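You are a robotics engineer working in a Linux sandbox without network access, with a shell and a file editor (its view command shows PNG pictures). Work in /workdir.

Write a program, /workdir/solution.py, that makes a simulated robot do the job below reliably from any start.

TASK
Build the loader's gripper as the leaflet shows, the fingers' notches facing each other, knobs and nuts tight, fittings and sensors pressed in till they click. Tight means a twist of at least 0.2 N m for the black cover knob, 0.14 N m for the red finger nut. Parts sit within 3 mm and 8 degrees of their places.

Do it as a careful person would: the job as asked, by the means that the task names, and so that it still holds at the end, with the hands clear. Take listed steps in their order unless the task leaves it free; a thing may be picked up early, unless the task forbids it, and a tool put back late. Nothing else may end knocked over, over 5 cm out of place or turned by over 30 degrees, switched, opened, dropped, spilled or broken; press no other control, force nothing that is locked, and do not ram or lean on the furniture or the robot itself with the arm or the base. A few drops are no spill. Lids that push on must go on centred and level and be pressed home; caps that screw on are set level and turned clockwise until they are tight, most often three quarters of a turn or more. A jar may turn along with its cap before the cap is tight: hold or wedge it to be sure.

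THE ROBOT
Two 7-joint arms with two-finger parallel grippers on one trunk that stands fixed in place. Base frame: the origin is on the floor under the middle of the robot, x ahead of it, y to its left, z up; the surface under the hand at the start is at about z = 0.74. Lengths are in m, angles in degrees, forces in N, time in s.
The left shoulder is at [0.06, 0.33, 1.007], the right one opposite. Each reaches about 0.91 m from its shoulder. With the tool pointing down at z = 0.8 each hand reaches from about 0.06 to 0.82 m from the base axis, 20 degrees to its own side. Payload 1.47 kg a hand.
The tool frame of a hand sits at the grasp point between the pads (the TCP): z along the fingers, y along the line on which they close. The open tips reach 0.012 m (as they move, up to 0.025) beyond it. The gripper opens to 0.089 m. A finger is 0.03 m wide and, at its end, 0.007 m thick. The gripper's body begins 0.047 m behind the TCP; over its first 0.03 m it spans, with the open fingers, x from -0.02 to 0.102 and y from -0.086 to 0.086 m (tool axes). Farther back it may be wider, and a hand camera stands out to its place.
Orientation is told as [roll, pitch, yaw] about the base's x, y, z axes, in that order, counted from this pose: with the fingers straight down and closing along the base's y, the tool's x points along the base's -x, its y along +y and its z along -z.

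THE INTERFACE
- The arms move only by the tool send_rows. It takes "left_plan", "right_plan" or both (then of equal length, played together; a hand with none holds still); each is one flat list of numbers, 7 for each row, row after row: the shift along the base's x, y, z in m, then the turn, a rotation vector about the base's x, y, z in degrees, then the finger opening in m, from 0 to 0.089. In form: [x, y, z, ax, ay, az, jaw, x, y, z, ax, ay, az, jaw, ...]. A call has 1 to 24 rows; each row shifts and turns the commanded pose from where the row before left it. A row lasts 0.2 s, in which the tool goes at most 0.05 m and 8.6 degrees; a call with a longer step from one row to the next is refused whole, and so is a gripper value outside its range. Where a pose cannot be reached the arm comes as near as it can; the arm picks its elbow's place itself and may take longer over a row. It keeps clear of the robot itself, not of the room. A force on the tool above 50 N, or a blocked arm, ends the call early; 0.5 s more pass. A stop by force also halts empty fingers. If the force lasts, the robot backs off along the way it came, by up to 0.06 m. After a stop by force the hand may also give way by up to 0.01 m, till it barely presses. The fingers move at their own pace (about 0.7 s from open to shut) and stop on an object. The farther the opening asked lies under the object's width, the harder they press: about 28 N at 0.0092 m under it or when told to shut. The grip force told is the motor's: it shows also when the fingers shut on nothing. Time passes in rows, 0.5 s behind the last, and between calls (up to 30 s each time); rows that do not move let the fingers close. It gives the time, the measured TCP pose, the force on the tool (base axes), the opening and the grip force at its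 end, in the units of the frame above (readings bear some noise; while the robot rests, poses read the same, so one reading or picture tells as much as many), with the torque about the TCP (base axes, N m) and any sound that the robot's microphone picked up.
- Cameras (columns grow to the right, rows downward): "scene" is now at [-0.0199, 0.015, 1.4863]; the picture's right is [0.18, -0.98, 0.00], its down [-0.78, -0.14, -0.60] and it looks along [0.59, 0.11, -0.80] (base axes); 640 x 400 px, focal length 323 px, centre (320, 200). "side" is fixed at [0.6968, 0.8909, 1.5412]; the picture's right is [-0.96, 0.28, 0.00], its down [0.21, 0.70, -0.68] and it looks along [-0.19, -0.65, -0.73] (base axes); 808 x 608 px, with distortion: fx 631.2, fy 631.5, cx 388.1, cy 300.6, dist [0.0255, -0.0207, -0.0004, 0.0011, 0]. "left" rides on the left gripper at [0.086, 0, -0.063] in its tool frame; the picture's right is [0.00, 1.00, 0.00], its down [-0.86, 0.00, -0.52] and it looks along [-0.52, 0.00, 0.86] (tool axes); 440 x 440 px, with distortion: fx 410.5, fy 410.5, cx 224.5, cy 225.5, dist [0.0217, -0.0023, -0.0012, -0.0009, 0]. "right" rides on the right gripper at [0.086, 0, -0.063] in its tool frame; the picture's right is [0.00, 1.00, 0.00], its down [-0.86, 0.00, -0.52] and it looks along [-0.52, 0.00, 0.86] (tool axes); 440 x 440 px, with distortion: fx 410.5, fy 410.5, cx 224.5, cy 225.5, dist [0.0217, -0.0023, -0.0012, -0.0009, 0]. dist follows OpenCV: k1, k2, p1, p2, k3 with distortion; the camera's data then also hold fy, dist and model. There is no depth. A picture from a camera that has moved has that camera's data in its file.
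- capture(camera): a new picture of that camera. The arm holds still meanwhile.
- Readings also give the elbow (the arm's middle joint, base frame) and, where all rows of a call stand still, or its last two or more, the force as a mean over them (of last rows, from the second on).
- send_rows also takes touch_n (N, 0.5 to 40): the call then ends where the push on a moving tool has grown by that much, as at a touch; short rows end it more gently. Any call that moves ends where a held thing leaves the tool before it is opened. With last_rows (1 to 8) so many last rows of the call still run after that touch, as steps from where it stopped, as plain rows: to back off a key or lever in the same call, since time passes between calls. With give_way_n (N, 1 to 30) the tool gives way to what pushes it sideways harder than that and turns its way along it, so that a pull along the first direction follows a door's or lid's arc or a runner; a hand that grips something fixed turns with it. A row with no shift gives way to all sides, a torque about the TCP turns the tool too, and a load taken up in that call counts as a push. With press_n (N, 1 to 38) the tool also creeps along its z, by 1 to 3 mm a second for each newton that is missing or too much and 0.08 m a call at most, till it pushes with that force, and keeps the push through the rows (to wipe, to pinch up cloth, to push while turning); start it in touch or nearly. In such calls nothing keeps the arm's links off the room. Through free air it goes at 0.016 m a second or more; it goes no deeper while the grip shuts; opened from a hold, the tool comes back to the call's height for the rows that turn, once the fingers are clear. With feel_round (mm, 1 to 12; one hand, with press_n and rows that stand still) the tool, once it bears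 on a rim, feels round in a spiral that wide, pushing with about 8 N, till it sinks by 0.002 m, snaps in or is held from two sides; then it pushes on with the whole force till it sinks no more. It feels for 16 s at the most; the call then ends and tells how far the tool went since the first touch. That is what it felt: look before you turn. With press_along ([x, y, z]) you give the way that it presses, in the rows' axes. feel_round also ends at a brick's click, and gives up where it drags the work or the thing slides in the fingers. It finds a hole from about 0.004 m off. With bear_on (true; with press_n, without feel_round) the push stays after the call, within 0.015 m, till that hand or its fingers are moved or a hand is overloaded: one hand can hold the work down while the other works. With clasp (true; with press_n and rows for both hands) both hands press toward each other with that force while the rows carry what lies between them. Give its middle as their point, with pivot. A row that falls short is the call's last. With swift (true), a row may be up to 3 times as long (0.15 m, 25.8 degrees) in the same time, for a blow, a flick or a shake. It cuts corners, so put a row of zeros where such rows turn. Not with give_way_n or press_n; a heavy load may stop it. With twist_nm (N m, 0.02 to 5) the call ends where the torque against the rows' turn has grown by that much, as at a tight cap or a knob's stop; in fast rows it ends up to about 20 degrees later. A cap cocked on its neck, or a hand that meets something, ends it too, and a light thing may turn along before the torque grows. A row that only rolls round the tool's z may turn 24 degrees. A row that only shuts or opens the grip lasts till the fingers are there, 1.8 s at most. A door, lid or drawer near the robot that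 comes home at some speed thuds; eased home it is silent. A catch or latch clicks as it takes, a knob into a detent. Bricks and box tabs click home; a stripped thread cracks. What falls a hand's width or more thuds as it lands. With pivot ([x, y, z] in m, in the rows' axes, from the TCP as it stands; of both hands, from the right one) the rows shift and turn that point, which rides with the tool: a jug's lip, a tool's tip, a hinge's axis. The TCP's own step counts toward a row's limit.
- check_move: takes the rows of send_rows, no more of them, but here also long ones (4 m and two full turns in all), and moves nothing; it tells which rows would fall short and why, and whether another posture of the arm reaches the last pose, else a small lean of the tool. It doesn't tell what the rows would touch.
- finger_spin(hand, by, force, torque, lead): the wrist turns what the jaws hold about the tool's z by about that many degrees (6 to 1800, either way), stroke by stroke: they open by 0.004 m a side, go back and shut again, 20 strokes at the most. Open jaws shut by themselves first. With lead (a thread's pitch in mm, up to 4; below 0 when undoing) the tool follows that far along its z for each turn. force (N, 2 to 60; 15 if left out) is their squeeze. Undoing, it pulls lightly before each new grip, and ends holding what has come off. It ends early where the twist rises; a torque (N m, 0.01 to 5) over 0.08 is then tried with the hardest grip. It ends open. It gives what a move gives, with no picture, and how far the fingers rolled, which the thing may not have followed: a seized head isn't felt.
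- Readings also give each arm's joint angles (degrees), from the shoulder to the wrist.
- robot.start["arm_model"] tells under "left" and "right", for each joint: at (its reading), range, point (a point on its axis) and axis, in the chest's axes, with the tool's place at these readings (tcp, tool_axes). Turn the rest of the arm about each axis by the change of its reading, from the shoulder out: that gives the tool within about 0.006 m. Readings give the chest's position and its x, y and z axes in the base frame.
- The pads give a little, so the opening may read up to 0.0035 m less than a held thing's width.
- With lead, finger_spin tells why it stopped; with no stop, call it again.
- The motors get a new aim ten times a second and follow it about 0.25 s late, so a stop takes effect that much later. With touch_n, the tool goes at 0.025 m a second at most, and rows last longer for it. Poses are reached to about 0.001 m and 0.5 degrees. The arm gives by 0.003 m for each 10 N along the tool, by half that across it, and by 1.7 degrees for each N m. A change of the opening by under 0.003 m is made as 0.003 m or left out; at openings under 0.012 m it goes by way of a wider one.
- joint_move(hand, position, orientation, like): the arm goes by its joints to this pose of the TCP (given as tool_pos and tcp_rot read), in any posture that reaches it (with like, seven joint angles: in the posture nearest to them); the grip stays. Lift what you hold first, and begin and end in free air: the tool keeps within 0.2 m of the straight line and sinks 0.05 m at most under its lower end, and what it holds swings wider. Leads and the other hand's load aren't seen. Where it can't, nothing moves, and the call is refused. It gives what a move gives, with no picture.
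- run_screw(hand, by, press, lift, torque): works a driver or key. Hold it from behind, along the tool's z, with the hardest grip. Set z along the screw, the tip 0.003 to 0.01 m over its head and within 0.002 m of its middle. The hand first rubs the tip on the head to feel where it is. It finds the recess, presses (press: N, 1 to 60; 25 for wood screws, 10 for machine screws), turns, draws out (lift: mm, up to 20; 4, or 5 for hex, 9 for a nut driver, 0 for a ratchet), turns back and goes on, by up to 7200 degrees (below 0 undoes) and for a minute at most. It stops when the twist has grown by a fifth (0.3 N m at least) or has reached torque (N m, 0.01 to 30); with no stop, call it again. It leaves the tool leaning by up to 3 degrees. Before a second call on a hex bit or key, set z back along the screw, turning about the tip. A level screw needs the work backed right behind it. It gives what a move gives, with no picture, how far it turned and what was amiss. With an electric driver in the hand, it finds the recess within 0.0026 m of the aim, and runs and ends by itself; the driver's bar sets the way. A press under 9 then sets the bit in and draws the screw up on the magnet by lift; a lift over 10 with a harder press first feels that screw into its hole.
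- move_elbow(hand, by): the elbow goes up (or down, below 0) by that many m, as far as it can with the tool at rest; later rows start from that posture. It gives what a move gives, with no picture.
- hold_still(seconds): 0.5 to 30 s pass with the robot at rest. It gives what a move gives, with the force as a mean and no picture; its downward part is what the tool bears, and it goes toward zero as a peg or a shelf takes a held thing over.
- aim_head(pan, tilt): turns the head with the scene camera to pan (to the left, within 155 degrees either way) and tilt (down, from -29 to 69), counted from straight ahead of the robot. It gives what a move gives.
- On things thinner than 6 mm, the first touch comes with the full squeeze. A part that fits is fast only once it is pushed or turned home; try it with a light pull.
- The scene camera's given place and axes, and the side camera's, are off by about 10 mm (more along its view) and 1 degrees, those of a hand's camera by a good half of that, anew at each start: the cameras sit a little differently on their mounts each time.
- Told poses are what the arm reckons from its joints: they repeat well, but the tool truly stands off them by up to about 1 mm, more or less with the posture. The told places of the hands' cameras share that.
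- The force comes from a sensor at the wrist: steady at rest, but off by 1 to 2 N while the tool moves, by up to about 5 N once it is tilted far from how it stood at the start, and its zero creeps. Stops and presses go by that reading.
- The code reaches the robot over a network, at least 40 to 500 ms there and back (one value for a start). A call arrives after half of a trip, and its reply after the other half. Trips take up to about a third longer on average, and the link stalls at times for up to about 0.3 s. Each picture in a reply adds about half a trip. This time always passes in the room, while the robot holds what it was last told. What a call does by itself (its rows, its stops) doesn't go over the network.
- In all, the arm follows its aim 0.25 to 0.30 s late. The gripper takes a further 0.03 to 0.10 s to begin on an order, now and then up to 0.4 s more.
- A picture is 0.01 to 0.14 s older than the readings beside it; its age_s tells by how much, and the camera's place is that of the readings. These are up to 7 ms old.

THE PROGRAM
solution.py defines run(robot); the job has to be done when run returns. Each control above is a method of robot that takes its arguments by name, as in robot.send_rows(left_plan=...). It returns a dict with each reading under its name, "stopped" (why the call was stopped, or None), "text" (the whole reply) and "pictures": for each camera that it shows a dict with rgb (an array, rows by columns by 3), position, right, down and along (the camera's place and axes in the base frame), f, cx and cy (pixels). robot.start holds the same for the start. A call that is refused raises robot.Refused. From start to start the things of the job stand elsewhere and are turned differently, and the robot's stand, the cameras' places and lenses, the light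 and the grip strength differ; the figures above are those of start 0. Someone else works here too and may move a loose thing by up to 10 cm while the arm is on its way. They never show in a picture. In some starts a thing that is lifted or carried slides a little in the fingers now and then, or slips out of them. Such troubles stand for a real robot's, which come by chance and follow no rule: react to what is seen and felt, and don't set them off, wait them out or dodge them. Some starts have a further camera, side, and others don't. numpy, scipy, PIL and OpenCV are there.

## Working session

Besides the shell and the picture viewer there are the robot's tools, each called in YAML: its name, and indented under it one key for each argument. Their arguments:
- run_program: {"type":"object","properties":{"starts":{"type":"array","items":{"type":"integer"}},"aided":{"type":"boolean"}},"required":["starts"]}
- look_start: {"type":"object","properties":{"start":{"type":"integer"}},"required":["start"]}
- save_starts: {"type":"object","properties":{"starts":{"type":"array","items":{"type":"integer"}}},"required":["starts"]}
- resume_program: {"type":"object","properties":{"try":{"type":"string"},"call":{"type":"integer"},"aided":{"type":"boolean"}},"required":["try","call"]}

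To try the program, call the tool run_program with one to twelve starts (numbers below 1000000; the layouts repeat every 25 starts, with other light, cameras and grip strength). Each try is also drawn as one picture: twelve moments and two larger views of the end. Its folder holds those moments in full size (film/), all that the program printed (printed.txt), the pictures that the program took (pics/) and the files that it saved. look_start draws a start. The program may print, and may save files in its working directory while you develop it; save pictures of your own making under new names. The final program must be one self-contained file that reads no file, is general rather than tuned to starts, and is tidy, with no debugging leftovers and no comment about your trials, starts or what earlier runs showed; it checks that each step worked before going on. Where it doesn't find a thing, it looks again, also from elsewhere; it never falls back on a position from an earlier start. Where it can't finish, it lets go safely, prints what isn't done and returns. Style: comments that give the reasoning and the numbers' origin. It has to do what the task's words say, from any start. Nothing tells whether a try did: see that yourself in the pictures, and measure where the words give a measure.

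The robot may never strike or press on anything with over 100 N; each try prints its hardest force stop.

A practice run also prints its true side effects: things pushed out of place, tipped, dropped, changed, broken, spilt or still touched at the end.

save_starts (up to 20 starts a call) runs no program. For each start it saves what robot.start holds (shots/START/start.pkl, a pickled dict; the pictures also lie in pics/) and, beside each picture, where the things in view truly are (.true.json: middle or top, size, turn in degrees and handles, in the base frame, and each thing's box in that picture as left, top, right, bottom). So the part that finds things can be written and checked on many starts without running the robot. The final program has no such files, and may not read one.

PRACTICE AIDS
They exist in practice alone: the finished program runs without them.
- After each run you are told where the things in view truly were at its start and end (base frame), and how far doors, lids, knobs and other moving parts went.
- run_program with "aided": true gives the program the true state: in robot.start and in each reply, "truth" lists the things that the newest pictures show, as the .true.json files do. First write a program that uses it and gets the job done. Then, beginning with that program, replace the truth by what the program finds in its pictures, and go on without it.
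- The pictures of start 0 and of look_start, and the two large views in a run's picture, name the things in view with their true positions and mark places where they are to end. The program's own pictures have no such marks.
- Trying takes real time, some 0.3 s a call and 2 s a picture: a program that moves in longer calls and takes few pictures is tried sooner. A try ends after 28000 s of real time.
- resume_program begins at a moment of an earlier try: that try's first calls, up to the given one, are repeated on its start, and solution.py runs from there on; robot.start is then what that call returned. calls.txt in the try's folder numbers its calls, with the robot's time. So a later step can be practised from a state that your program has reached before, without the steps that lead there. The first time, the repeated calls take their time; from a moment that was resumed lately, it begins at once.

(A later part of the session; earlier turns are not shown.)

```bash
cd /workdir && sed -n 314,496p src/80_job.py
```

```text
            T = fit(view, shape, known, pads, (1, 1.5, 0.3, 0.2, 0.2, 0.4), 2.5 * MM)
            support, load.lean = support_of(view, shape, T)[0], lean
        else:
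            T = fit(view, shape, known, pads, (0.2, 0.3, 0.2, 0.1, 0.1, 0.1), 1 * MM)
            support = support_of(view, shape, T)[0]
            upright = nudged(pads, (0, 0, 0, 0, (lean + load.lean) / 2, 0))
            slack = (0.15 + abs(lean - load.lean) / 60, 0.5, 4, 0.2, 4, 0.2)
            starts = [(0, 0, z, 0, pitch, 0) for z in (0, 3, -3, 6) for pitch in (0, -7, 7)]
            better, free = best_fit(view, shape, known, upright, slack, 2 * MM, starts)
            change = inverse(pads) @ free @ inverse(known) @ pads  #DEV
            log("    free", load.kind.name, support, better, change[:3, 3] * 1000, turn_vector(change[:3, :3]), "SLID" * bool(better > support + 0.15))  #DEV
            # A slide of 1 mm takes about half of the edges off their places; chance gains far less.
            if better > support + 0.15:
                T, support, slid = free, better, True
        change = inverse(pads) @ T @ inverse(known) @ pads  #DEV
        log("    load", load.kind.name, support, change[:3, 3] * 1000, turn_vector(change[:3, :3]))  #DEV
        log_fit(view, load.kind, T)  #DEV
        if support < 0.4:
            raise Trouble(f"it does not show how the {load.kind.name} lies in the fingers")
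        load.local = inverse(arm.tool) @ T
        return slid

    def slide_of(self, step):
        """The rack that the step's part goes onto, and what sits on its post."""
        riders = [other.thing for other in self.steps if other.parent is step.parent and other.thing]
        return step.parent.thing, riders

    def slide_offset(self, step):
        """The shift along the slot by which the step's rack stands off the middle."""
        place = step.parent.place(self.scene)
        return (step.parent.thing.pose - place)[:3, 3] @ place[:3, 0] * place[:3, 0]

    def see_place(self, arm, view, step):
        """Gives the error of the arm's own reckoning, as the body shows it; updates the step's rack."""
        scene = self.scene
        held = [(arm.load.kind.shape, arm.tool @ arm.load.local)] if arm.load else []
        error = scene.reckoning_error(view, step.place(scene)[:3, 3], held)
        if step.parent:
            # A rack slides along its slot at a touch, and takes along what sits on its post.
            rack, riders = self.slide_of(step)
            stack = Stack([(thing.kind.shape, inverse(rack.pose) @ thing.pose) for thing in [rack] + riders])
            others, T = scene.solids([rack] + riders, error) + held, error @ rack.pose
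            middle = (inverse(rack.pose) @ step.parent.place(scene))[0, 3] / MM
            starts = [(x, 0, 0, 0, 0, 0) for x in (0, middle, middle - 3, middle + 3)]
            support, T = best_fit(view, stack, T, T, (1.5, 0.7, 0, 0, 0, 0.5), 2 * MM, starts, others)
            if support < 0.4:  # hidden; where it was last seen is the better guess
                log("    rack hidden", support)  #DEV
                return error
            move = inverse(error) @ T @ inverse(rack.pose)
            for thing in [rack] + riders:
                thing.pose = move @ thing.pose
            T = fit(view, RACK.shape, T, T, (0.4, 0.4, 0, 0, 0, 0.2), 0.7 * MM, scene.solids([rack], error) + held)
            log("    rack", support, (inverse(error @ rack.pose) @ T)[:3, 3] * 1000, "at", (inverse(step.parent.place(scene)) @ inverse(error) @ T)[:3, 3] * 1000)  #DEV
            log_fit(view, RACK, T)  #DEV
            rack.pose = inverse(error) @ T
        return error

    # ---- handling

    def pick(self, thing, plan):
        arm, grasp, kind, width = plan.arm, plan.grasp, thing.kind, plan.grasp.width
        self.make_way(arm)
        tool = thing.pose @ grasp.taking
        tips = apply(tool, hand_points(width, width)[0])[:, 2].min()
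        gap = max(0.03, apply(thing.pose, kind.skin)[:, 2].max() + 0.012 - tips)
        self.scene.misses.append(tool)  # until it has worked, so that a retry takes another grasp
        self.travel(arm, raised(tool, gap), grasp.opening)
        view = arm.look()  #DEV
        support, T = self.scene.refit(view, thing)  #DEV
        support, T = self.scene.refit(arm.look(), thing)  #FINAL
        log("    pregrasp", kind.name, support, (T - thing.pose)[:3, 3] * 1000, yaw_of(T) - yaw_of(thing.pose))  #DEV
        log_fit(view, kind, T)  #DEV
        if support < (0.3 if thing.tumbled else 0.45) or apart(T, thing.pose)[0] > 5 * MM:
            raise Trouble(f"the {kind.name} is no longer where it was seen")
        thing.pose, tool = T, T @ grasp.taking
        arm.move(arm.corrected(raised(tool, gap - 0.018)), 0.01)
        self.reach_down(arm, tool)
        arm.set_jaw(width - FIRM)
        if not -5 * MM < arm.width - width < 2 * MM + 4 * MM * (not plan.final):
            raise Trouble(f"the fingers missed the {kind.name}")
        self.scene.misses.pop()
        self.scene.forget(thing)
        if kind is COVER and not thing.tumbled and thing.middle[2] > self.scene.level + 0.01:
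            self.scene.things.append(Thing(TRESTLE, flat_pose(*thing.middle[:2], self.scene.level, yaw_of(T))))
        local = inverse(arm.tool) @ tool @ inverse(grasp.local)
        arm.load = Load(kind, local, arm.width, plan.goal if thing.tumbled else T)
        if plan.final:
            self.see_load(arm, arm.look())

    def reach_down(self, arm, tool):
        if arm.move(arm.corrected(tool), 2 * MM, touch_n=5):
            if arm.tool[2, 3] > tool[2, 3] + 2 * MM:
                raise Trouble("a finger met something on its way down")
            arm.rise(0.7 * MM)

    def let_go(self, arm):
        """Gives the Thing that was the arm's load."""
        load, arm.load = arm.load, None
        arm.set_jaw(arm.width + RELEASE + 1.5 * MM)
        return Thing(load.kind, arm.tool @ load.local)

    def set_down(self, arm, goal):
        """Puts the load on the mat, by touch; without a goal, on whatever lies straight below."""
        if goal is None:
            arm.move(raised(arm.aim, self.scene.level - arm.aim[2, 3]), 4 * MM, touch_n=3)
        elif np.greater(apart(arm.aim, tool := goal @ inverse(arm.load.local)), (0.005, 3)).any():
            self.travel(arm, raised(tool, 0.018))
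            arm.move(raised(tool, -8 * MM), 1.5 * MM, touch_n=3)
        thing = self.let_go(arm)
        self.scene.things.append(thing)
        arm.rise(0.04)
        return thing

    def shove(self, thing, plan):
        arm, tool, shift = plan.arm, thing.pose @ plan.grasp.taking, (plan.goal - thing.pose)[:3, 3]
        self.make_way(arm)
        self.scene.misses.append(tool)  # should the part stay where it is, the next push will be another
        self.travel(arm, raised(tool, 0.025), 0.0)
        self.reach_down(arm, tool)
        arm.move(shifted(arm.aim, shift), 5 * MM, touch_n=12)  # far more than any part takes to slide
        thing.pose = shifted(thing.pose, (arm.tool - tool)[:3, 3] * (1, 1, 0))
        arm.move(shifted(arm.aim, -4 * MM * unit(shift)))
        arm.rise(0.04)

    def relocate(self, thing, plan):
        """Brings a thing to a stop on its way; gives its record there."""
        log("  relocate", plan.arm.hand, "shove" * bool(plan.shoves), plan.cost, tilt_of(thing.pose @ plan.grasp.taking), tilt_of(plan.goal @ plan.grasp.local), thing.middle, apply(plan.goal, thing.kind.middle), thing.kind.tipped_by(plan.goal[2, :3]))  #DEV
        if plan.shoves:
            self.shove(thing, plan)
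            return thing
        self.pick(thing, plan)
        return self.set_down(plan.arm, plan.goal)

    def lower_in(self, arm, step, tool):
        """Lowers the part from just over its mouth; True if it gets as deep as it should."""
        arm.move(raised(tool, step.mouth + 3.5 * MM), 5 * MM)
        if self.see_load(arm, arm.look()):
            return False
        end = arm.corrected(tool)
        enough = step.mouth - 0.6 * MM if step.twist else step.drop + 2.5 * MM
        # A light touch finds the seat. Mouths have lead-ins 2 mm wide, down which a firmer push guides the part.
        for push in (4, 10, 12):
            rows, height = [], arm.aim[2, 3] - tool[2, 3]
            while height > -2 * MM:
                # A stop takes 0.25 s to act, so the rows are short wherever a touch is likely.
                height -= 3 * MM if step.drop + 5.5 * MM < height < step.mouth - 6 * MM else 0.8 * MM
                rows.append(raised(end, height))
            arm.play(rows, touch_n=push)
            log("    left", push, (arm.tool - tool)[:3, 3] @ tool[:3, :3] * 1000 * (1, 1, 0), (arm.tool - tool)[2, 3] * 1000, arm.force)  #DEV
            if arm.tool[2, 3] - tool[2, 3] < enough:
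                return True
            end[:2, 3] = arm.tool[:2, 3]  # the next push goes on from where this one has guided the part
        # A knob or nut that resists a light pull has caught its thread after all.
        return bool(step.twist) and arm.move(raised(arm.aim, 3 * MM), 0.6 * MM, touch_n=4)

    def insert(self, arm, step):
        """Brings the part that the arm holds into its place; gives the tool's pose with the part fully home."""
        hover = step.top + (0.022 if step.parent else 0.014)
        self.travel(arm, raised(step.seat(self.scene) @ inverse(arm.load.local), hover))
        # Later tries go a lead-in's width to each side.
        for aside in ((0, 0), (0, 0), (-2, 0), (2, 0), (0, 2), (0, -2)):
            view = arm.look()
            self.see_load(arm, view)
            error = self.see_place(arm, view, step)
            tool = error @ step.seat(self.scene) @ inverse(arm.load.local)
            tool = shifted(tool, turn((0, 0, yaw_of(tool))) @ (*aside, 0) * MM)
            arm.move(raised(tool, step.top + 8 * MM), 8 * MM)
            if self.lower_in(arm, step, tool):
                return tool
            arm.rise(tool[2, 3] + hover - arm.aim[2, 3])
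        step.failures.append((arm, tool))
        raise Trouble(f"the {step.name} does not go in")

    def screw(self, arm, step, seated):
        """Runs a knob or nut down its stud, stroke by stroke, and tightens it. The fingers end open round it."""
        load, arm.load = arm.load, None
        grip, lead = step.kind.grip, THREAD_LEAD[step.kind]
        # Across the pads the part is centred, whatever the camera says.
        axis = apply(arm.tool, load.local[:3, 3] * (abs(load.local[0, 3]) > 1.5 * MM, 0, 1))
        axis[2] = (seated @ load.local)[2, 3] + grip.middle[2] - grip.depth + tip_reach(grip.width)
        height = arm.tool[2, 3] - seated[2, 3]

        def clockwise(start, angles):
```

```bash
cd /workdir && cat src/50_scene.py; cat tools/centre_test.py; diff -r src src_044_backup
```

```text
# --------------------------------------------------------------------------
# What is where, and what room there is for the hand
# --------------------------------------------------------------------------

TABLE = 0.74  # the level that the task gives; the calibration refines it
MAP_CORNER, MAP_SIZE, CELL = np.array([0.1, -0.9]), (720, 1200), 1.5 * MM
COARSE = 3  # cells of the map to one cell of the relief
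RELIEF_LEVELS = np.array([0, 10, 20, 30, 45, 60, 80, 100, 125, 150, 180, 210, 240, 270]) * MM
TALLEST = 0.29  # the leaflet, an A3 sheet that leans back
ILL_FAME = 8  # a cost that outweighs the usual drawbacks of a grasp


def box_points(box, step):
    """Points on the faces of a box."""
    spans = [np.linspace(a, b, int(abs(b - a) / step) + 2) for a, b in np.transpose(box)]
    grid = np.stack(np.meshgrid(*spans, indexing="ij"), -1)
    faces = np.ones(grid.shape[:3], bool)
    faces[1:-1, 1:-1, 1:-1] = False
    return grid[faces]


@functools.cache
def hand_points(narrow, wide):
    """Tool-frame points on the fingers as they move between two openings, and on the rest of the hand.

    The boxes (mm) enclose the hand as pictures of it show it.
    """
    fingers = [box_points(box, 3.5 * MM) for width in {narrow, wide} for box in finger_boxes(width)]
    tip, knuckle = tip_reach(narrow) / MM, wide / MM / 2 + 50
    boxes = [((-16, -knuckle, tip - 95), (16, knuckle, tip - 58)),
             ((-24, -52, -75), (24, 52, -44)), ((-38, -52, -155), (38, 52, -72)),  # the gripper's body
             ((-57, -18, -120), (-33, 18, -80)),  # its plug
             ((30, -15, -100), (110, 15, -55)),  # the camera on its bracket
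             ((-50, -50, -290), (50, 50, -160))]  # the wrist
    return np.concatenate(fingers), np.concatenate([box_points(np.array(box) * MM, 14 * MM) for box in boxes])


def cells_of(points):
    index = ((points[..., :2] - MAP_CORNER) / CELL).astype(int)
    return np.clip(index[..., 0], 0, MAP_SIZE[0] - 1), np.clip(index[..., 1], 0, MAP_SIZE[1] - 1)


class Heights:
    """A height map, widened by three margins: for fingertips, for the hand, and for travel."""

    def __init__(self, heights, floor):
        self.exact = cv2.morphologyEx(heights, cv2.MORPH_CLOSE, np.ones((3, 3), np.uint8))  # fills gaps in the skins
        self.tight, self.loose, wide = (cv2.dilate(self.exact, disc(n)) for n in (1, 6, 12))
        self.wide = np.maximum(wide, np.float32(floor))

    @staticmethod
    def gaps(heights, poses, points):
        """For each pose, how far the points stay above the map."""
        poses, gaps = np.asarray(poses, np.float32), [np.zeros(0)]
        for first in range(0, len(poses), 500):
            placed = apply_each(poses[first:first + 500], points.astype(np.float32))
            gaps.append((placed[..., 2] - heights[cells_of(placed)]).min(1))
        return np.concatenate(gaps)

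    def safe_levels(self, path, points):
        """Heights along a path of tool poses that keep the points 12 mm over everything."""
        moves = np.linalg.norm(np.diff(path[:, :2, 3], axis=0), axis=1)
        swings = 0.1 * np.linalg.norm(np.diff(path[:, :3, 0], axis=0), axis=1)  # of the camera, 0.1 m out
        run = np.cumsum(np.r_[0, moves + swings])
        # The ends may lie close beside something tall, which the arm then need not rise over.
        at_ends = np.minimum(run, run[-1] - run) < 0.03
        gaps = self.gaps(self.wide, path, points)
        gaps[at_ends] = np.maximum(gaps[at_ends], self.gaps(self.tight, path[at_ends], points) - 0.05)
        needed = path[:, 2, 3] + 0.012 - gaps
        needed[[0, -1]] = np.maximum(needed, path[:, 2, 3])[[0, -1]]
        # One rise and one descent; the arm cuts corners, so neither is steeper than 45 degrees.
        levels = np.minimum(np.maximum.accumulate(needed), np.maximum.accumulate(needed[::-1])[::-1])
        return (levels - np.abs(run[:, None] - run)).max(1)

    def crowding(self, tools, narrow, wide):
        """0 where the hand has room, 1 where the fingers come near something, infinite where it collides."""
        fingers, rest = hand_points(narrow, wide)
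        fits = (self.gaps(self.tight, tools, fingers) > 0.5 * MM) & (self.gaps(self.loose, tools, rest) > 4 * MM)
        return np.where(fits, self.gaps(self.loose, tools, fingers) < 0, np.inf)

    def room(self, level):
        """A map of the distance to the nearest thing that stands on the mat."""
        return cv2.distanceTransform((self.tight < level + MM).astype(np.uint8), cv2.DIST_L2, 5) * CELL


class Thing:
    def __init__(self, kind, pose, merit=1.0, fixed=False, tumbled=False):
        self.kind, self.pose, self.merit = kind, pose, merit
        self.fixed = fixed  # part of the bench or of the assembly
        self.tumbled = tumbled  # not in its usual rest on the mat
        self.shape = kind.tumbled_shape if tumbled else kind.shape

    @property
    def middle(self):
        return apply(self.pose, self.kind.middle)

    @property
    def round(self):
        """Whether it looks the same in any yaw."""
        return self.kind.rests[0].period == 0 and abs(self.pose[2, 2]) > 0.99

    def same_as(self, other):
        return self.kind is other.kind and np.linalg.norm(other.middle - self.middle) < 0.8 * self.kind.radius

    def whole_in(self, view):
        return view.shows(view.project(apply(self.pose, self.kind.skin))).mean() > 0.9


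class Scene:
    """Known things, and a relief of whatever else hides the mat."""

    def __init__(self, body):
        self.body = Thing(BODY, body, fixed=True)
        self.level = body[2, 3]
        self.things = [self.body]
        self.lost = None  # a part that is out of hand, as a Thing at the pose last known
        self.misses = []  # tool poses at which a grasp has failed
        index = np.indices((MAP_SIZE[0] // COARSE, MAP_SIZE[1] // COARSE)).reshape(2, -1).T
        self.ground = MAP_CORNER + (index + 0.5) * CELL * COARSE
        self.relief = np.full(len(self.ground), TALLEST)

    def loose(self, kind=None):
        return [thing for thing in self.things if not thing.fixed and kind in (None, thing.kind)]

    def forget(self, thing):
        self.things = [other for other in self.things if other is not thing]
        self.lost = None if self.lost is thing else self.lost

    def ill_fame(self, tool):
        """An extra cost for a tool pose like one at which the fingers have failed."""
        return ILL_FAME * sum(np.less(apart(tool, miss), (0.01, 8)).all() for miss in self.misses)

    def solids(self, without=(), error=np.eye(4)):
        return [(thing.kind.shape, error @ thing.pose) for thing in self.things if thing.fixed and thing not in without]

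    def heights(self, without=None):
        relief = self.relief.astype(np.float32).reshape(MAP_SIZE[0] // COARSE, -1)
        relief = cv2.medianBlur(relief, 3)  # scratches and grain are no obstacles
        ahead, aside = np.moveaxis(self.ground.reshape(*relief.shape, 2) - self.body.pose[:2, 3], -1, 0)
        # Tall things stand in a row behind the body. What hides the mat elsewhere is a part
        # (55 mm at the most), or lies past the table's edge.
        relief[ahead < 0.11] = relief[ahead < 0.11].clip(0, 0.055)
        # The leaflet, straight behind the body, leans back by 0.14 m over its height of 0.28 m.
        foot = np.maximum.accumulate(np.where(relief == 0, ahead, -1), 0)
        slope = ndimage.maximum_filter1d(2.2 * (ahead - foot), 13, 1)
        behind = (ahead >= 0.11) & (np.abs(aside) < 0.35)
        relief[behind] = np.minimum(relief, slope)[behind]
        heights = np.kron(relief, np.ones((COARSE, COARSE), np.float32)) + np.float32(self.level)
        for thing in self.things:
            if thing is not without:
                points = apply(thing.pose, thing.kind.skin)
                np.maximum.at(heights, cells_of(points), points[:, 2].astype(np.float32))
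        # Someone may shift a loose part unseen, so travel stays over the tallest of them everywhere.
        tops = [apply(thing.pose, thing.kind.skin)[:, 2].max() for thing in self.loose()]
        floor = min(max(tops, default=self.level), self.level + 0.055)
        # A part that has not been found yet may lie on top of the assembly, which is 0.1 m high.
        return Heights(heights, self.level + 0.13 if self.lost and self.lost not in self.things else floor)

    def carve(self, view):
        """The space between the camera and the mat, or a known thing, is free of anything else."""
        clear = view.masks["mat"].copy()
        for thing in self.things:
            clear |= silhouette(view, thing.kind, thing.pose, 5)
        for height in RELIEF_LEVELS[RELIEF_LEVELS < view.eye[2] - self.level - 0.1]:
            cells = np.flatnonzero(self.relief > height)
            pixels = view.project(np.c_[self.ground[cells], np.full(len(cells), self.level + height)])
            shown = view.shows(pixels)
            u, v = np.round(pixels[shown]).astype(int).T
            self.relief[cells[shown][clear[v, u]]] = height

    def backdrop(self, view, known=False):
        """The pixels of the leaflet and the floor. No part is over 60 mm wide, so that is
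        whatever holds an 80 mm disc and is neither mat nor known."""
        radius = 0.04 * view.focal[0] / (view.eye[2] - self.level)
        core = cv2.distanceTransform((~(view.masks["mat"] | known)).astype(np.uint8), cv2.DIST_L2, 5) > radius
        return ndimage.distance_transform_edt(~core) < radius if core.any() else core

    def detect(self, view, kinds):
        """The things of these kinds that lie on the mat in this view."""
        ignored = self.backdrop(view)
        for thing in self.things:
            if thing.fixed or thing.kind not in kinds:
                ignored |= silhouette(view, thing.kind, thing.pose, 2)
        found = []
        while kinds:  # another pass finds things that touch one of their own colour
            seen = []
            for kind in kinds:
                for score, rest, T in Finder(view, kind, self.level, ignored).candidates():
                    if score > 0.3:
                        slack = (5, 5, 0, 0, 0, 10 * (rest.period > 0))
                        T = fit(view, kind.shape, T, pose(apply(T, kind.middle)), slack, 3 * MM, self.solids())
                        seen.append(Thing(kind, T, score * support_of(view, kind.shape, T, self.solids())[0]))
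                        log("      seen", kind.name, seen[-1].middle * 1000, yaw_of(T), score, seen[-1].merit)  #DEV
            kinds = set()
            for thing in sorted(seen, key=lambda thing: -thing.merit):
                own = silhouette(view, thing.kind, thing.pose, 0)
                if thing.merit > 0.2 and (own & ignored).sum() < 0.4 * own.sum():
                    found.append(thing)
                    kinds.add(thing.kind)
                    ignored |= grown(own, 3)
        return found

    def refit(self, view, thing):
        """The support and pose of a loose thing that is known to within a few millimetres."""
        shape, others = thing.shape, self.solids([thing])
        T = fit(view, shape, thing.pose, pose(thing.middle), (3, 3, 0, 0, 0, 0 if thing.round else 4), 3 * MM, others)
        return support_of(view, shape, T, others)[0], T

    def notice(self, view, kinds=LOOSE_KINDS, newer=True):
        """Updates the things from a view that looks down; returns those taken over from it.

        A thing seen whole in a `newer` view replaces its old record; else the clearer sight wins.
        """
        found = self.detect(view, kinds)
        outlines = [(thing, silhouette(view, thing.kind, thing.pose, 2)) for thing in found]
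        for thing in self.loose() if newer else ():
            if thing.whole_in(view) and not any(thing.same_as(other) for other in found):
                support, T = self.refit(view, thing)  # glare may bleach a part, but its edges stay
                if support > 0.6:
                    found.append(Thing(thing.kind, T, thing.merit))
                    continue
            own = silhouette(view, thing.kind, thing.pose, 0) & ~view.blocked
            taken = np.any([view.masks["mat"]] + [mask for other, mask in outlines if not thing.same_as(other)], 0)
            if own.sum() > 100 and taken[own].mean() > 0.75:
                self.things.remove(thing)  # the mat or something else shows there now
        for thing in found:
            twins = [other for other in self.loose() if thing.same_as(other)]
            if newer and thing.whole_in(view) or all(thing.merit > other.merit for other in twins):
                self.things = [other for other in self.things if other not in twins] + [thing]
        return [thing for thing in found if thing in self.things]

    def reckoning_error(self, view, spot, held=()):
        """Where the view shows the body, against where it is known to be: the arm's error around a spot.

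        The body has edges side by side, and from 2 mm off a fit may settle on the wrong ones.
        So, unless it is plainly right, it has to stand against fits that begin all round it.
        """
        others, slack = self.solids([self.body]) + list(held), (1, 1, 0.7, 0.15, 0.15, 0.2)
        seen, most = None, 0.0
        for shift in [np.zeros(3), *polar(2.5 * MM, np.arange(0, 360, 60)) @ view.pose[:3, :2].T]:
            T = fit(view, BODY.shape, shifted(self.body.pose, shift), pose(spot + shift), slack, 2.5 * MM, others)
            support, count = support_of(view, BODY.shape, T, others)
            if seen is None: first = support  #DEV
            if seen is None or support > 0.5 and support * count > 1.15 * most:
                seen, most = T, support * count
                if support > 0.8:
                    break
        error = seen @ inverse(self.body.pose)  #DEV
        log("    error", (apply(error, spot) - spot) * 1000, turn_vector(error[:3, :3]), support_of(view, BODY.shape, seen, others), f"first {first:.2f}")  #DEV
        log_fit(view, BODY, seen)  #DEV
        return seen @ inverse(self.body.pose)

    def strays(self, view, kind):
        """Spots where the view shows enough of a kind's colour that no known thing accounts for."""
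        stray = view.masks[kind.main_colour] & ~view.blocked
        for thing in self.things:
            stray &= ~silhouette(view, thing.kind, thing.pose, 4)
        _, _, stats, centres = cv2.connectedComponentsWithStats(stray.astype(np.uint8))
        areas = stats[1:, cv2.CC_STAT_AREA] * ((view.eye[2] - self.level) / view.focal[0] / kind.radius) ** 2
        return [view.on_level(centre, self.level + 0.01)[0] for centre in centres[1:][(areas > 0.3) & (areas < 3)]]


def body_sighting(view, T):
    """The support and pose of the body near T, in a view whose camera may be 30 mm off in any direction."""
    middle = pose(apply(T, BODY.middle))
    starts = [(*shift / MM, 0, 0, 0) for shift in slides(view, BODY.shape, T, 0.035, np.arange(-30, 31, 5) * MM)]
    return best_fit(view, BODY.shape, T, middle, (10, 10, 10, 2, 2, 2), 4 * MM, starts)


def find_body(view):
    """The support and pose of the likeliest body in a view that looks down; the camera may be uncalibrated."""
    best = (0.0, None)
    for score, _, T in Finder(view, BODY, TABLE, np.zeros_like(view.blocked)).candidates():
        if score > 0.3:
            # Its outline is the same either way round; its edges tell the two apart.
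            frame = pose(apply(T, BODY.middle))
            support, T = max((body_sighting(view, nudged(frame, (0, 0, 0, 0, 0, yaw)) @ inverse(frame) @ T)
                              for yaw in (0, 180)), key=lambda entry: entry[0])
            log("      body", T[:3, 3] * 1000, yaw_of(T), score, support)  #DEV
            best = max(best, (support * score ** 0.5, T), key=lambda entry: entry[0])
    return best


def calibrate(sightings, body):
    """The body's pose and each camera's mount that best explain the sightings.

    A sighting is (hand, told camera pose, pose of the body in the camera's frame).
    """
    corners = box_corners(BODY.shape.bounds())

    def unpack(x):
        return nudged(body, (*x[:3], 0, 0, x[3])), {hand: nudged(np.eye(4), x[4 + 6 * i:10 + 6 * i])
                                                  for i, hand in enumerate(HANDS)}

    def misfit(x):
        T, mounts = unpack(x)
        errors = [(apply(told @ mounts[hand] @ seen, corners) - apply(T, corners)).ravel() / MM
                  for hand, told, seen in sightings]
        # Height is the weakest direction, so it leans on the table's given level.
        return np.concatenate(errors + [[5 * (T[2, 3] - TABLE) / MM], 0.02 * x[4:]])

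    x = optimize.least_squares(misfit, np.zeros(16), loss="soft_l1").x
    log("calibration", x, "rms", misfit(x)[:-13].reshape(-1, 24).std(1))  #DEV
    return unpack(x)
exec(open('/workdir/tools/dev.py').read())
d='runs/044_start176/pics/'
def view(n,w,mounts):
    f=glob.glob(d+f'{n:03d}_*.png')[0]; h=f.split('_')[-1][:-4]
    p=loadpic(f); told=told_pose(p); v=View(p,mounts[h],told@inverse(CAMERA),w); v.number=n; v.hand=h; return v
def log_fit(*a): pass
none={h:np.eye(4) for h in HANDS}
_log=log
def log(*a): pass
support,seen=max((find_body(view(n,.089,none)) for n in (4,7,10,12,15,17,20,23,26,29,31,34)),key=lambda e:e[0])
body=flat_pose(*seen[:2,3],TABLE,yaw_of(seen)); print(body[:3,3])
log=_log
sight=[]
for n in (37,39,42,46,48,51):
    v=view(n,.089,none); s,T=body_sighting(v,body); T=fit(v,BODY.shape,T,pose(apply(body,BODY.middle)),(10,10,10,3,3,3),2*MM); print(n,s)
    sight+= [(v.hand,v.told,inverse(v.pose)@T)]
body,mounts=calibrate(sight,body); print(body[:3,3],yaw_of(body))
pickle.dump((body,mounts),open('/tmp/cal176.pkl','wb'))
job=Job.__new__(Job); job.steps=leaflet_steps(); job.scene=Scene(body)
class A: load=None
for s in job.steps[:6]: job.put_in_place(s)
for n,w,si,put in ((450,.028,6,0),(459,.035,6,1),(490,.028,7,0),(499,.035,7,1),(519,.04,8,0),(528,.046,8,1),(548,.04,9,0),(558,.046,9,1),(577,.022,10,0),(630,.031,10,1),(634,.031,10,0),(639,.031,10,0),(644,.031,10,0),(648,.089,10,0),(650,.089,10,0)):
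    step=job.steps[si]
    if put: job.put_in_place(step)
    print(n); job.see_place(A,view(n,w,mounts),step)
diff -r src/50_scene.py src_044_backup/50_scene.py
235,249c235,237
<         """Where the view shows the body, against where it is known to be: the arm's error around a spot.
< 
<         The body has edges side by side, and from 2 mm off a fit may settle on the wrong ones.
<         So, unless it is plainly right, it has to stand against fits that begin all round it.
<         """
<         others, slack = self.solids([self.body]) + list(held), (1, 1, 0.7, 0.15, 0.15, 0.2)
<         seen, most = None, 0.0
<         for shift in [np.zeros(3), *polar(2.5 * MM, np.arange(0, 360, 60)) @ view.pose[:3, :2].T]:
<             T = fit(view, BODY.shape, shifted(self.body.pose, shift), pose(spot + shift), slack, 2.5 * MM, others)
<             support, count = support_of(view, BODY.shape, T, others)
<             if seen is None: first = support  #DEV
<             if seen is None or support > 0.5 and support * count > 1.15 * most:
<                 seen, most = T, support * count
<                 if support > 0.8:
<                     break
---
>         """Where the view shows the body, against where it is known to be: the arm's error around a spot."""
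>         others = self.solids([self.body]) + list(held)
>         seen = fit(view, BODY.shape, self.body.pose, pose(spot), (1, 1, 0.7, 0.15, 0.15, 0.2), 2.5 * MM, others)
251c239
<         log("    error", (apply(error, spot) - spot) * 1000, turn_vector(error[:3, :3]), support_of(view, BODY.shape, seen, others), f"first {first:.2f}")  #DEV
---
>         log("    error", (apply(error, spot) - spot) * 1000, turn_vector(error[:3, :3]), support_of(view, BODY.shape, seen, others))  #DEV
diff -r src/70_plan.py src_044_backup/70_plan.py
24d23
<         self.failures = []  # arms, and their tool poses, with which the part did not go in
133,137c132,133
< def best_move(arms, kind, T, grasps, goals, heights, lean, drop=0.0, onward=0.0, failures=()):
<     """The cheapest Plan from pose T to one of the goals, each of which has an `onward` cost.
< 
<     It shuns ending like one of the `failures`, as an arm's errors repeat in a like posture.
<     """
---
> def best_move(arms, kind, T, grasps, goals, heights, lean, drop=0.0, onward=0.0):
>     """The cheapest Plan from pose T to one of the goals, each of which has an `onward` cost."""
153,154d148
<         for tool in (tool for failed, tool in failures if failed is arm):
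<             put += ILL_FAME / 2 * (angle_between(distinct[:, :3, 0], tool[:3, 0]) < 35)
184,185c178
<         grasps = grasps_of(scene, kind, T, heights)
<         return best_move(arms, kind, T, grasps, places, heights, step.lean, step.drop, failures=step.failures)
---
>         return best_move(arms, kind, T, grasps_of(scene, kind, T, heights), places, heights, step.lean, step.drop)
diff -r src/80_job.py src_044_backup/80_job.py
336,345d335
<     def slide_of(self, step):
<         """The rack that the step's part goes onto, and what sits on its post."""
<         riders = [other.thing for other in self.steps if other.parent is step.parent and other.thing]
<         return step.parent.thing, riders
< 
<     def slide_offset(self, step):
<         """The shift along the slot by which the step's rack stands off the middle."""
<         place = step.parent.place(self.scene)
<         return (step.parent.thing.pose - place)[:3, 3] @ place[:3, 0] * place[:3, 0]
< 
353c343,344
<             rack, riders = self.slide_of(step)
---
>             rack = step.parent.thing
>             riders = [other.thing for other in self.steps if other.parent is step.parent and other.thing]
356,357c347
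<             middle = (inverse(rack.pose) @ step.parent.place(scene))[0, 3] / MM
<             starts = [(x, 0, 0, 0, 0, 0) for x in (0, middle, middle - 3, middle + 3)]
---
>             starts = [(x, 0, 0, 0, 0, 0) for x in (0, -2.5, 2.5)]
360d349
<                 log("    rack hidden", support)  #DEV
484d472
<         step.failures.append((arm, tool))
538a527
>         place = step.parent.place(self.scene)
541,542c530,531
<             offset = self.slide_offset(step)
<             if np.linalg.norm(offset) < 0.9 * MM:
---
>             off = (step.parent.thing.pose - place)[:3, 3] @ place[:3, 0]
>             if abs(off) < 0.9 * MM:
544c533
<             log("    centring", offset * 1000)  #DEV
---
>             log("    centring", off * 1000)  #DEV
546c535
<             arm.move(shifted(arm.aim, -offset), 1 * MM)
---
>             arm.move(shifted(arm.aim, -off * place[:3, 0]), 1 * MM)
548,550d536
<             rack, riders = self.slide_of(step)
<             for thing in [rack] + riders:
<                 thing.pose = shifted(thing.pose, -offset)
690,691d675
<         if step.parent and step.twist and np.linalg.norm(self.slide_offset(step)) > 2 * MM:  # of the 3 mm allowed
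<             raise Trouble(f"the {step.parent.name} is off the middle of its slot")
```

```bash
cd /workdir && cat tools/dev.py && sed -n 1,60p src/70_plan.py && timeout 500 python3 tools/centre_test.py 2>&1 | tail -70
```

```text
import glob, json, sys, os, pickle, time
for _f in sorted(glob.glob('/workdir/src/*.py')): exec(compile(''.join('\n' if l.rstrip().endswith('#FINAL') else l for l in open(_f)),_f,'exec'),globals())
sys.path.insert(0,'/workdir/tools')
from mont import mont
np.set_printoptions(precision=3,suppress=True,linewidth=200)
def loadpic(p):
    d=json.load(open(p[:-4]+'.json')); d['rgb']=cv2.imread(p)[:,:,::-1].copy(); return d
def draw(view,items,k=2,crop=None):
    im=cv2.resize(view.rgb[:,:,::-1],None,fx=k,fy=k,interpolation=cv2.INTER_CUBIC); al=[]
    for shape,T,*o in items:
        px=visible_edges(view,shape,T,*o)[2]; al.append(px)
        for u in px: cv2.circle(im,tuple(np.round(((u+.5)*k-.5)*8).astype(int)),6,(255,0,255),-1,cv2.LINE_AA,3)
    if crop:
        c=((np.concatenate(al).min(0)+np.concatenate(al).max(0))/2*k).astype(int)
        im=cv2.getRectSubPix(im,(crop,crop),(float(c[0]),float(c[1])))
    return im
def measure(views,make,dims,T,free=(0,1,5),fixed=(),mount=None,reaches=(8,6,4,3,2,1.5,1.5,1.5),intr=False,others=(),quiet=False):
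    """joint fit of dims, pose and (optionally) the mount"""
    names=[k for k in dims if k not in fixed]; dims=dict(dims); counts=[]; oc=Shape.count
    def build(d,rec):
        it=iter(counts)
        if rec: counts.clear()
        def cnt(self,l):
            if rec: counts.append(oc(self,l)); return counts[-1]
            return next(it)
        Shape.count=cnt; s=make(type('D',(),d)); Shape.count=oc; return s
    for reach in reaches:
        s0=build(dims,1); ds=[build({**dims,k:dims[k]+.01},0) for k in names]; Js=[];rs=[];ws=[]
        for v in views:
            if mount is not None: v.pose=v.told@mount
            seen,P,px,n=visible_edges(v,s0,T,others); off,w=find_edges(v,px,n,reach); eye=apply(inverse(T),v.eye); cols=[]
            for s in ds: cols.append(v.project(apply(T,s.edges(eye)[0][seen])))
            for i in free: cols.append(v.project(apply(nudged(T,np.eye(6)[i]*.01),P)))
            if mount is not None:
                for i in range(6): cols.append(v.project(apply(T,P),nudged(v.pose,np.eye(6)[i]*.01)))
                if intr: cols.append(px+(px-v.centre)*1e-4)
            Js.append(np.array([((c-px)*n).sum(1)*100 for c in cols]).T); rs.append(off); ws.append(w)
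        J=np.concatenate(Js);r=np.concatenate(rs);w0=np.concatenate(ws); x=np.zeros(J.shape[1])
        for it in range(8):
            w=w0/(1+((r-J@x)/(reach*.3))**2); x=np.linalg.solve(J.T@(J*w[:,None])+.3*np.eye(len(x)),J.T@(w*r))
        for k,d in zip(names,x): dims[k]+=d
        six=np.zeros(6); six[list(free)]=x[len(names):len(names)+len(free)]; T=nudged(T,six)
        if mount is not None:
            mount=nudged(mount,x[len(names)+len(free):][:6])
            if intr:
                for v in views: v.focal=v.focal*(1+x[-1]*.01)
    if not quiet:
        print({k:round(float(v),2) for k,v in dims.items()}); print('pose',T[:3,3]*1000,round(yaw_of(T),2),'rms',np.sqrt((w*(r-J@x)**2).sum()/w.sum()).round(2))
        if mount is not None: print('mount',mount[:3,3]*1000,turn_vector(mount[:3,:3]),views[0].focal)
    return dims,T,mount,build(dims,1)
def fingers_open(v):
    m=np.zeros((440,440),np.uint8); cv2.fillPoly(m,[np.array([[0,295],[45,295],[75,380],[60,440],[0,440]]),np.array([[440,295],[400,295],[368,380],[385,440],[440,440]])],1); v.blocked=m>0; return v
def run_views(d,nums=None):
    out=[]; f=open(d+'/views.pkl','rb'); recs=[]
    while True:
        try: recs.append(pickle.load(f))
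        except EOFError: break
    files=sorted([p for p in glob.glob(d+'/pics/*.png') if ('_left' in p or '_right' in p) and '/000_' not in p],key=lambda p:int(os.path.basename(p).split('_')[0]))
    for r,p in zip(recs,files[len(files)-len(recs):] if len(files)>len(recs) else files):
        if nums is not None and r['n'] not in nums: continue
        v=View(loadpic(p),r['mount'],r['tool'],r['width']); v.rec=r; v.file=p; v.number=r['n']; out.append(v)
    return out
PAL=dict(mat=(0,90,0),grey=(128,128,128),light=(255,255,255),dark=(60,0,60),wood=(60,110,150),red=(0,0,255),orange=(0,128,255),brass=(0,255,255),blue=(255,80,0))
def labels(m):
    im=np.zeros(m['mat'].shape+(3,),np.uint8)
    for k,c in PAL.items(): im[m[k]]=c
    return im
def load_state(f):
    st=pickle.loads(__import__('zlib').decompress(open(f,'rb').read())); kinds={k.name:k for k in globals().values() if isinstance(k,Kind)}
    sc=Scene(st['things'][0][1]); sc.relief=st['relief']/1000
    for name,T,merit,fixed,i in st['things'][1:]:
        t=Thing(kinds[name],T,merit); t.fixed=fixed; t.step=i; sc.things.append(t)
    return sc,st
NAMES={'brass pinion':'pinion','slotted cover':'cover','rack slide':'rack','blue riser block':'riser','notched finger':'notched finger','black cover knob':'knob','red finger nut':'nut','brass air fitting':'fitting','orange jaw sensor':'sensor'}
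KINDS={k.name:k for k in list(globals().values()) if isinstance(k,Kind)}
def run_fits(d):
    f=open(d+'/fits.pkl','rb'); out={}
    while True:
        try: n,k,T=pickle.load(f); out.setdefault(n,[]).append((KINDS[k],T))
        except EOFError: return out
def show(d,nums,cols=3,k=1.0,out='v/a.png',plain=False):
    vs={v.number:v for v in run_views(d,nums)}; F=run_fits(d); ims=[]
    for n in nums:
        fs=[] if plain else F.get(n,[])
        im=draw(vs[n],[(a.shape,T,[(b.shape,U) for b,U in fs if b is not a]) for a,T in fs],k) if fs else cv2.resize(vs[n].rgb[:,:,::-1],None,fx=k,fy=k,interpolation=cv2.INTER_CUBIC)
        cv2.putText(im,str(n),(4,16),0,.6,(0,255,255),1); ims.append(im)
    while len(ims)%cols: ims.append(ims[0]*0)
    cv2.imwrite(out,np.vstack([np.hstack(ims[i:i+cols]) for i in range(0,len(ims),cols)]))


# --------------------------------------------------------------------------
# The leaflet's steps, and planning how to get a part from the mat to its place
# --------------------------------------------------------------------------

class Step:
    """One part to mount: its place `at` (x, y, z in mm, yaw) on its parent, the body by default.

    mouth: how far over its place the part meets what guides it (mm).
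    top: how far over its place the highest thing under it reaches.
    drop: how far over its place the fingers may let go of it.
    lean: how far the hand may lean while it holds the part there.
    twist: the twist (N m) that the task calls tight, for what is screwed on.
    """

    def __init__(self, name, kind, at, mouth, top=0.0, drop=0.0, lean=31, parent=None, twist=None, clicks=False):
        self.name, self.kind, self.parent, self.lean = name, kind, parent, lean
        self.local = flat_pose(*np.array(at[:3]) * MM, at[3])
        self.mouth, self.top, self.drop = mouth * MM, max(top, mouth) * MM, drop * MM
        self.twist, self.clicks = twist, clicks
        self.alike = np.eye(4)  # which of the poses that count as its place the part takes
        self.thing = None  # set once the part is in its place
        self.failures = []  # arms, and their tool poses, with which the part did not go in
        self.done = False

    def place(self, scene):
        return (self.parent.thing if self.parent else scene.body).pose @ self.local

    def seat(self, scene):
        return self.place(scene) @ self.alike

    def accepts(self, scene, T, higher=0.0):
        """Whether a part at pose T sits in the place, or up to so much higher; if so, notes which way round."""
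        place, middle = self.place(scene), self.kind.middle
        alike = min(self.kind.alike, key=lambda alike: apart(place @ alike, T)[1])
        seat = place @ alike
        shift = apply(T, middle) - apply(seat, middle)
        # The task allows 3 mm and 8 degrees. Round parts have a pose that counts every 15 degrees.
        near = np.linalg.norm(shift[:2]) < 2.5 * MM and shift[2] < 2.5 * MM + higher
        if near and T[:3, 2] @ seat[:3, 2] > np.cos(np.radians(6)) and apart(seat, T)[1] < 10:
            self.alike = alike
            return True
        return False


def leaflet_steps():
    """The posts stand in the middle of the cover's slots, 53 mm out; the left rack's bar runs in front."""
    sides = (("left", 1), ("right", -1))
    racks = [Step(f"{name} rack", RACK, (0, 53 * side, 36.2, 90 * side), 12, top=28) for name, side in sides]
    steps = [Step("pinion", PINION, (0, 0, 36.2, 0), 22), *racks,
             Step("cover", COVER, (0, 0, 48, 90), 16, top=43, drop=3.5)]
    steps += [Step(f"{name} knob", KNOB, (0, 98 * side, 54, 0), 9.2, lean=3, twist=0.2) for name, side in sides]
    for kind, height, options in ((RISER, 19.5, {}), (FINGER, 31.5, {}), (NUT, 45.5, {"lean": 3, "twist": 0.14})):
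        mouth = 55 - height if kind is NUT else 44.5 - height  # the stud's top, or the post's
        steps += [Step(f"{name} {kind.name}", kind, (0, 0, height, 0), mouth, top=55 - height, parent=rack, **options)
                  for (name, _), rack in zip(sides, racks)]
    for kind, out in ((FITTING, 26), (SENSOR, 80)):
        steps += [Step(f"{name} {kind.name}", kind, (-50, out * side, 18, 0), 12, drop=5.5, lean=42, clicks=True)
                  for name, side in sides]
[ 0.631 -0.057  0.74 ]
37 0.8425726325085623
39 0.7928619614861303
42 0.7867891036908626
46 0.8626997702340115
48 0.8011041548446056
51 0.8131822537314958
calibration [-10.7668   7.3777   0.0035   0.2478   1.5835  -4.3621  -0.861    0.2103  -0.1284   0.2962  -5.0743   7.0509   2.3115  -0.5199  -0.3682  -0.18  ] rms [0.3029 0.6182 0.6045 0.236  0.4225 0.4424]
[ 0.621 -0.05   0.74 ] -0.2293757820677394
450
    error [-0.498   1.1532  0.4207] [-0.0021  0.0045  0.0204] (np.float64(0.8895298239169058), 362) first 0.89
    rack 0.8489 [-0.0081 -0.0248  0.    ] at [-0.4043 -0.554  -0.    ]
459
    error [-0.7505  1.5022  0.5655] [0.0021 0.0124 0.0206] (np.float64(0.8412110722324749), 337) first 0.84
    rack 0.8458 [-0.1984  0.0338  0.    ] at [-1.727  -0.7644 -0.    ]
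490
    error [-0.4246 -0.975   0.2927] [-0.0373 -0.0481 -0.1264] (np.float64(0.7484699582794597), 343) first 0.75
    rack 0.5861 [-0.0008 -0.0251  0.    ] at [-0.4614 -0.3369  0.    ]
499
    error [-0.3411 -0.9193  0.0241] [-0.034  -0.0397 -0.1207] (np.float64(0.8147783415450692), 322) first 0.81
    rack 0.7965 [-0.0339  0.1036  0.    ] at [-0.5962  0.2493 -0.    ]
519
    error [ 0.4545 -0.8707  0.3877] [0.0199 0.0085 0.0208] (np.float64(0.5506826116630641), 300) first 0.55
    rack 0.8222 [-0.1198 -0.0325 -0.    ] at [-2.3997 -1.159  -0.    ]
528
    error [ 0.4338 -1.0477  0.3609] [0.0186 0.0067 0.0257] (np.float64(0.7037562227320553), 297) first 0.70
    rack 0.8007 [-0.2024 -0.0326 -0.    ] at [-2.3896 -1.1364 -0.    ]
548
    error [-1.2754 -1.0254 -0.061 ] [ 0.0547 -0.0268  0.0996] (np.float64(0.6847636597658303), 315) first 0.68
    rack 0.5638 [-0.3309 -0.1581  0.    ] at [-0.423  -0.0714 -0.    ]
558
    error [-1.4001 -0.8493  0.0152] [ 0.0396 -0.0337  0.0338] (np.float64(0.7857745142457583), 307) first 0.79
    rack 0.7999 [-0.0444  0.0633  0.    ] at [-1.5101  0.3266  0.    ]
577
    error [-1.4114 -0.5835 -0.2631] [0.11   0.0279 0.0419] (np.float64(0.7525162542041587), 463) first 0.75
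    rack 0.7227 [-0.2057  0.3387  0.    ] at [-1.9959 -0.4341 -0.    ]
630
    error [-1.1576 -1.5894  0.5874] [0.0503 0.0775 0.0347] (np.float64(0.6846758460181805), 326) first 0.47
    rack 0.655 [-0.7337 -0.2595  0.    ] at [-1.9693  0.1068 -0.    ]
634
    error [-1.2643 -1.5463  0.1349] [0.07   0.0281 0.0374] (np.float64(0.7289436419245352), 328) first 0.73
    rack 0.6447 [0.0563 0.0576 0.    ] at [ 1.1911 -0.0583 -0.    ]
639
    error [-1.6239 -1.4649  0.1394] [0.065  0.042  0.0296] (np.float64(0.737086910993671), 325) first 0.74
    rack 0.6323 [-0.2134  0.1549  0.    ] at [ 1.1763 -0.0091 -0.    ]
644
    error [-1.3531 -0.9652  0.0507] [0.0437 0.0479 0.0616] (np.float64(0.733999995890871), 456) first 0.73
    rack 0.6943 [-0.0135  0.2546  0.    ] at [ 1.3864  0.0282 -0.    ]
648
    error [-0.3076 -0.557   0.0931] [-0.0015 -0.0074  0.0283] (np.float64(0.8989627757792904), 389) first 0.90
    rack 0.741 [ 0.0862  0.0283 -0.    ] at [ 2.0617 -0.8264 -0.    ]
650
    error [-0.8379 -0.212  -0.1277] [0.0231 0.0003 0.0421] (np.float64(0.8108511649599776), 550) first 0.81
    rack 0.775 [0.3651 0.119  0.    ] at [ 2.1156 -0.1213  0.    ]
```

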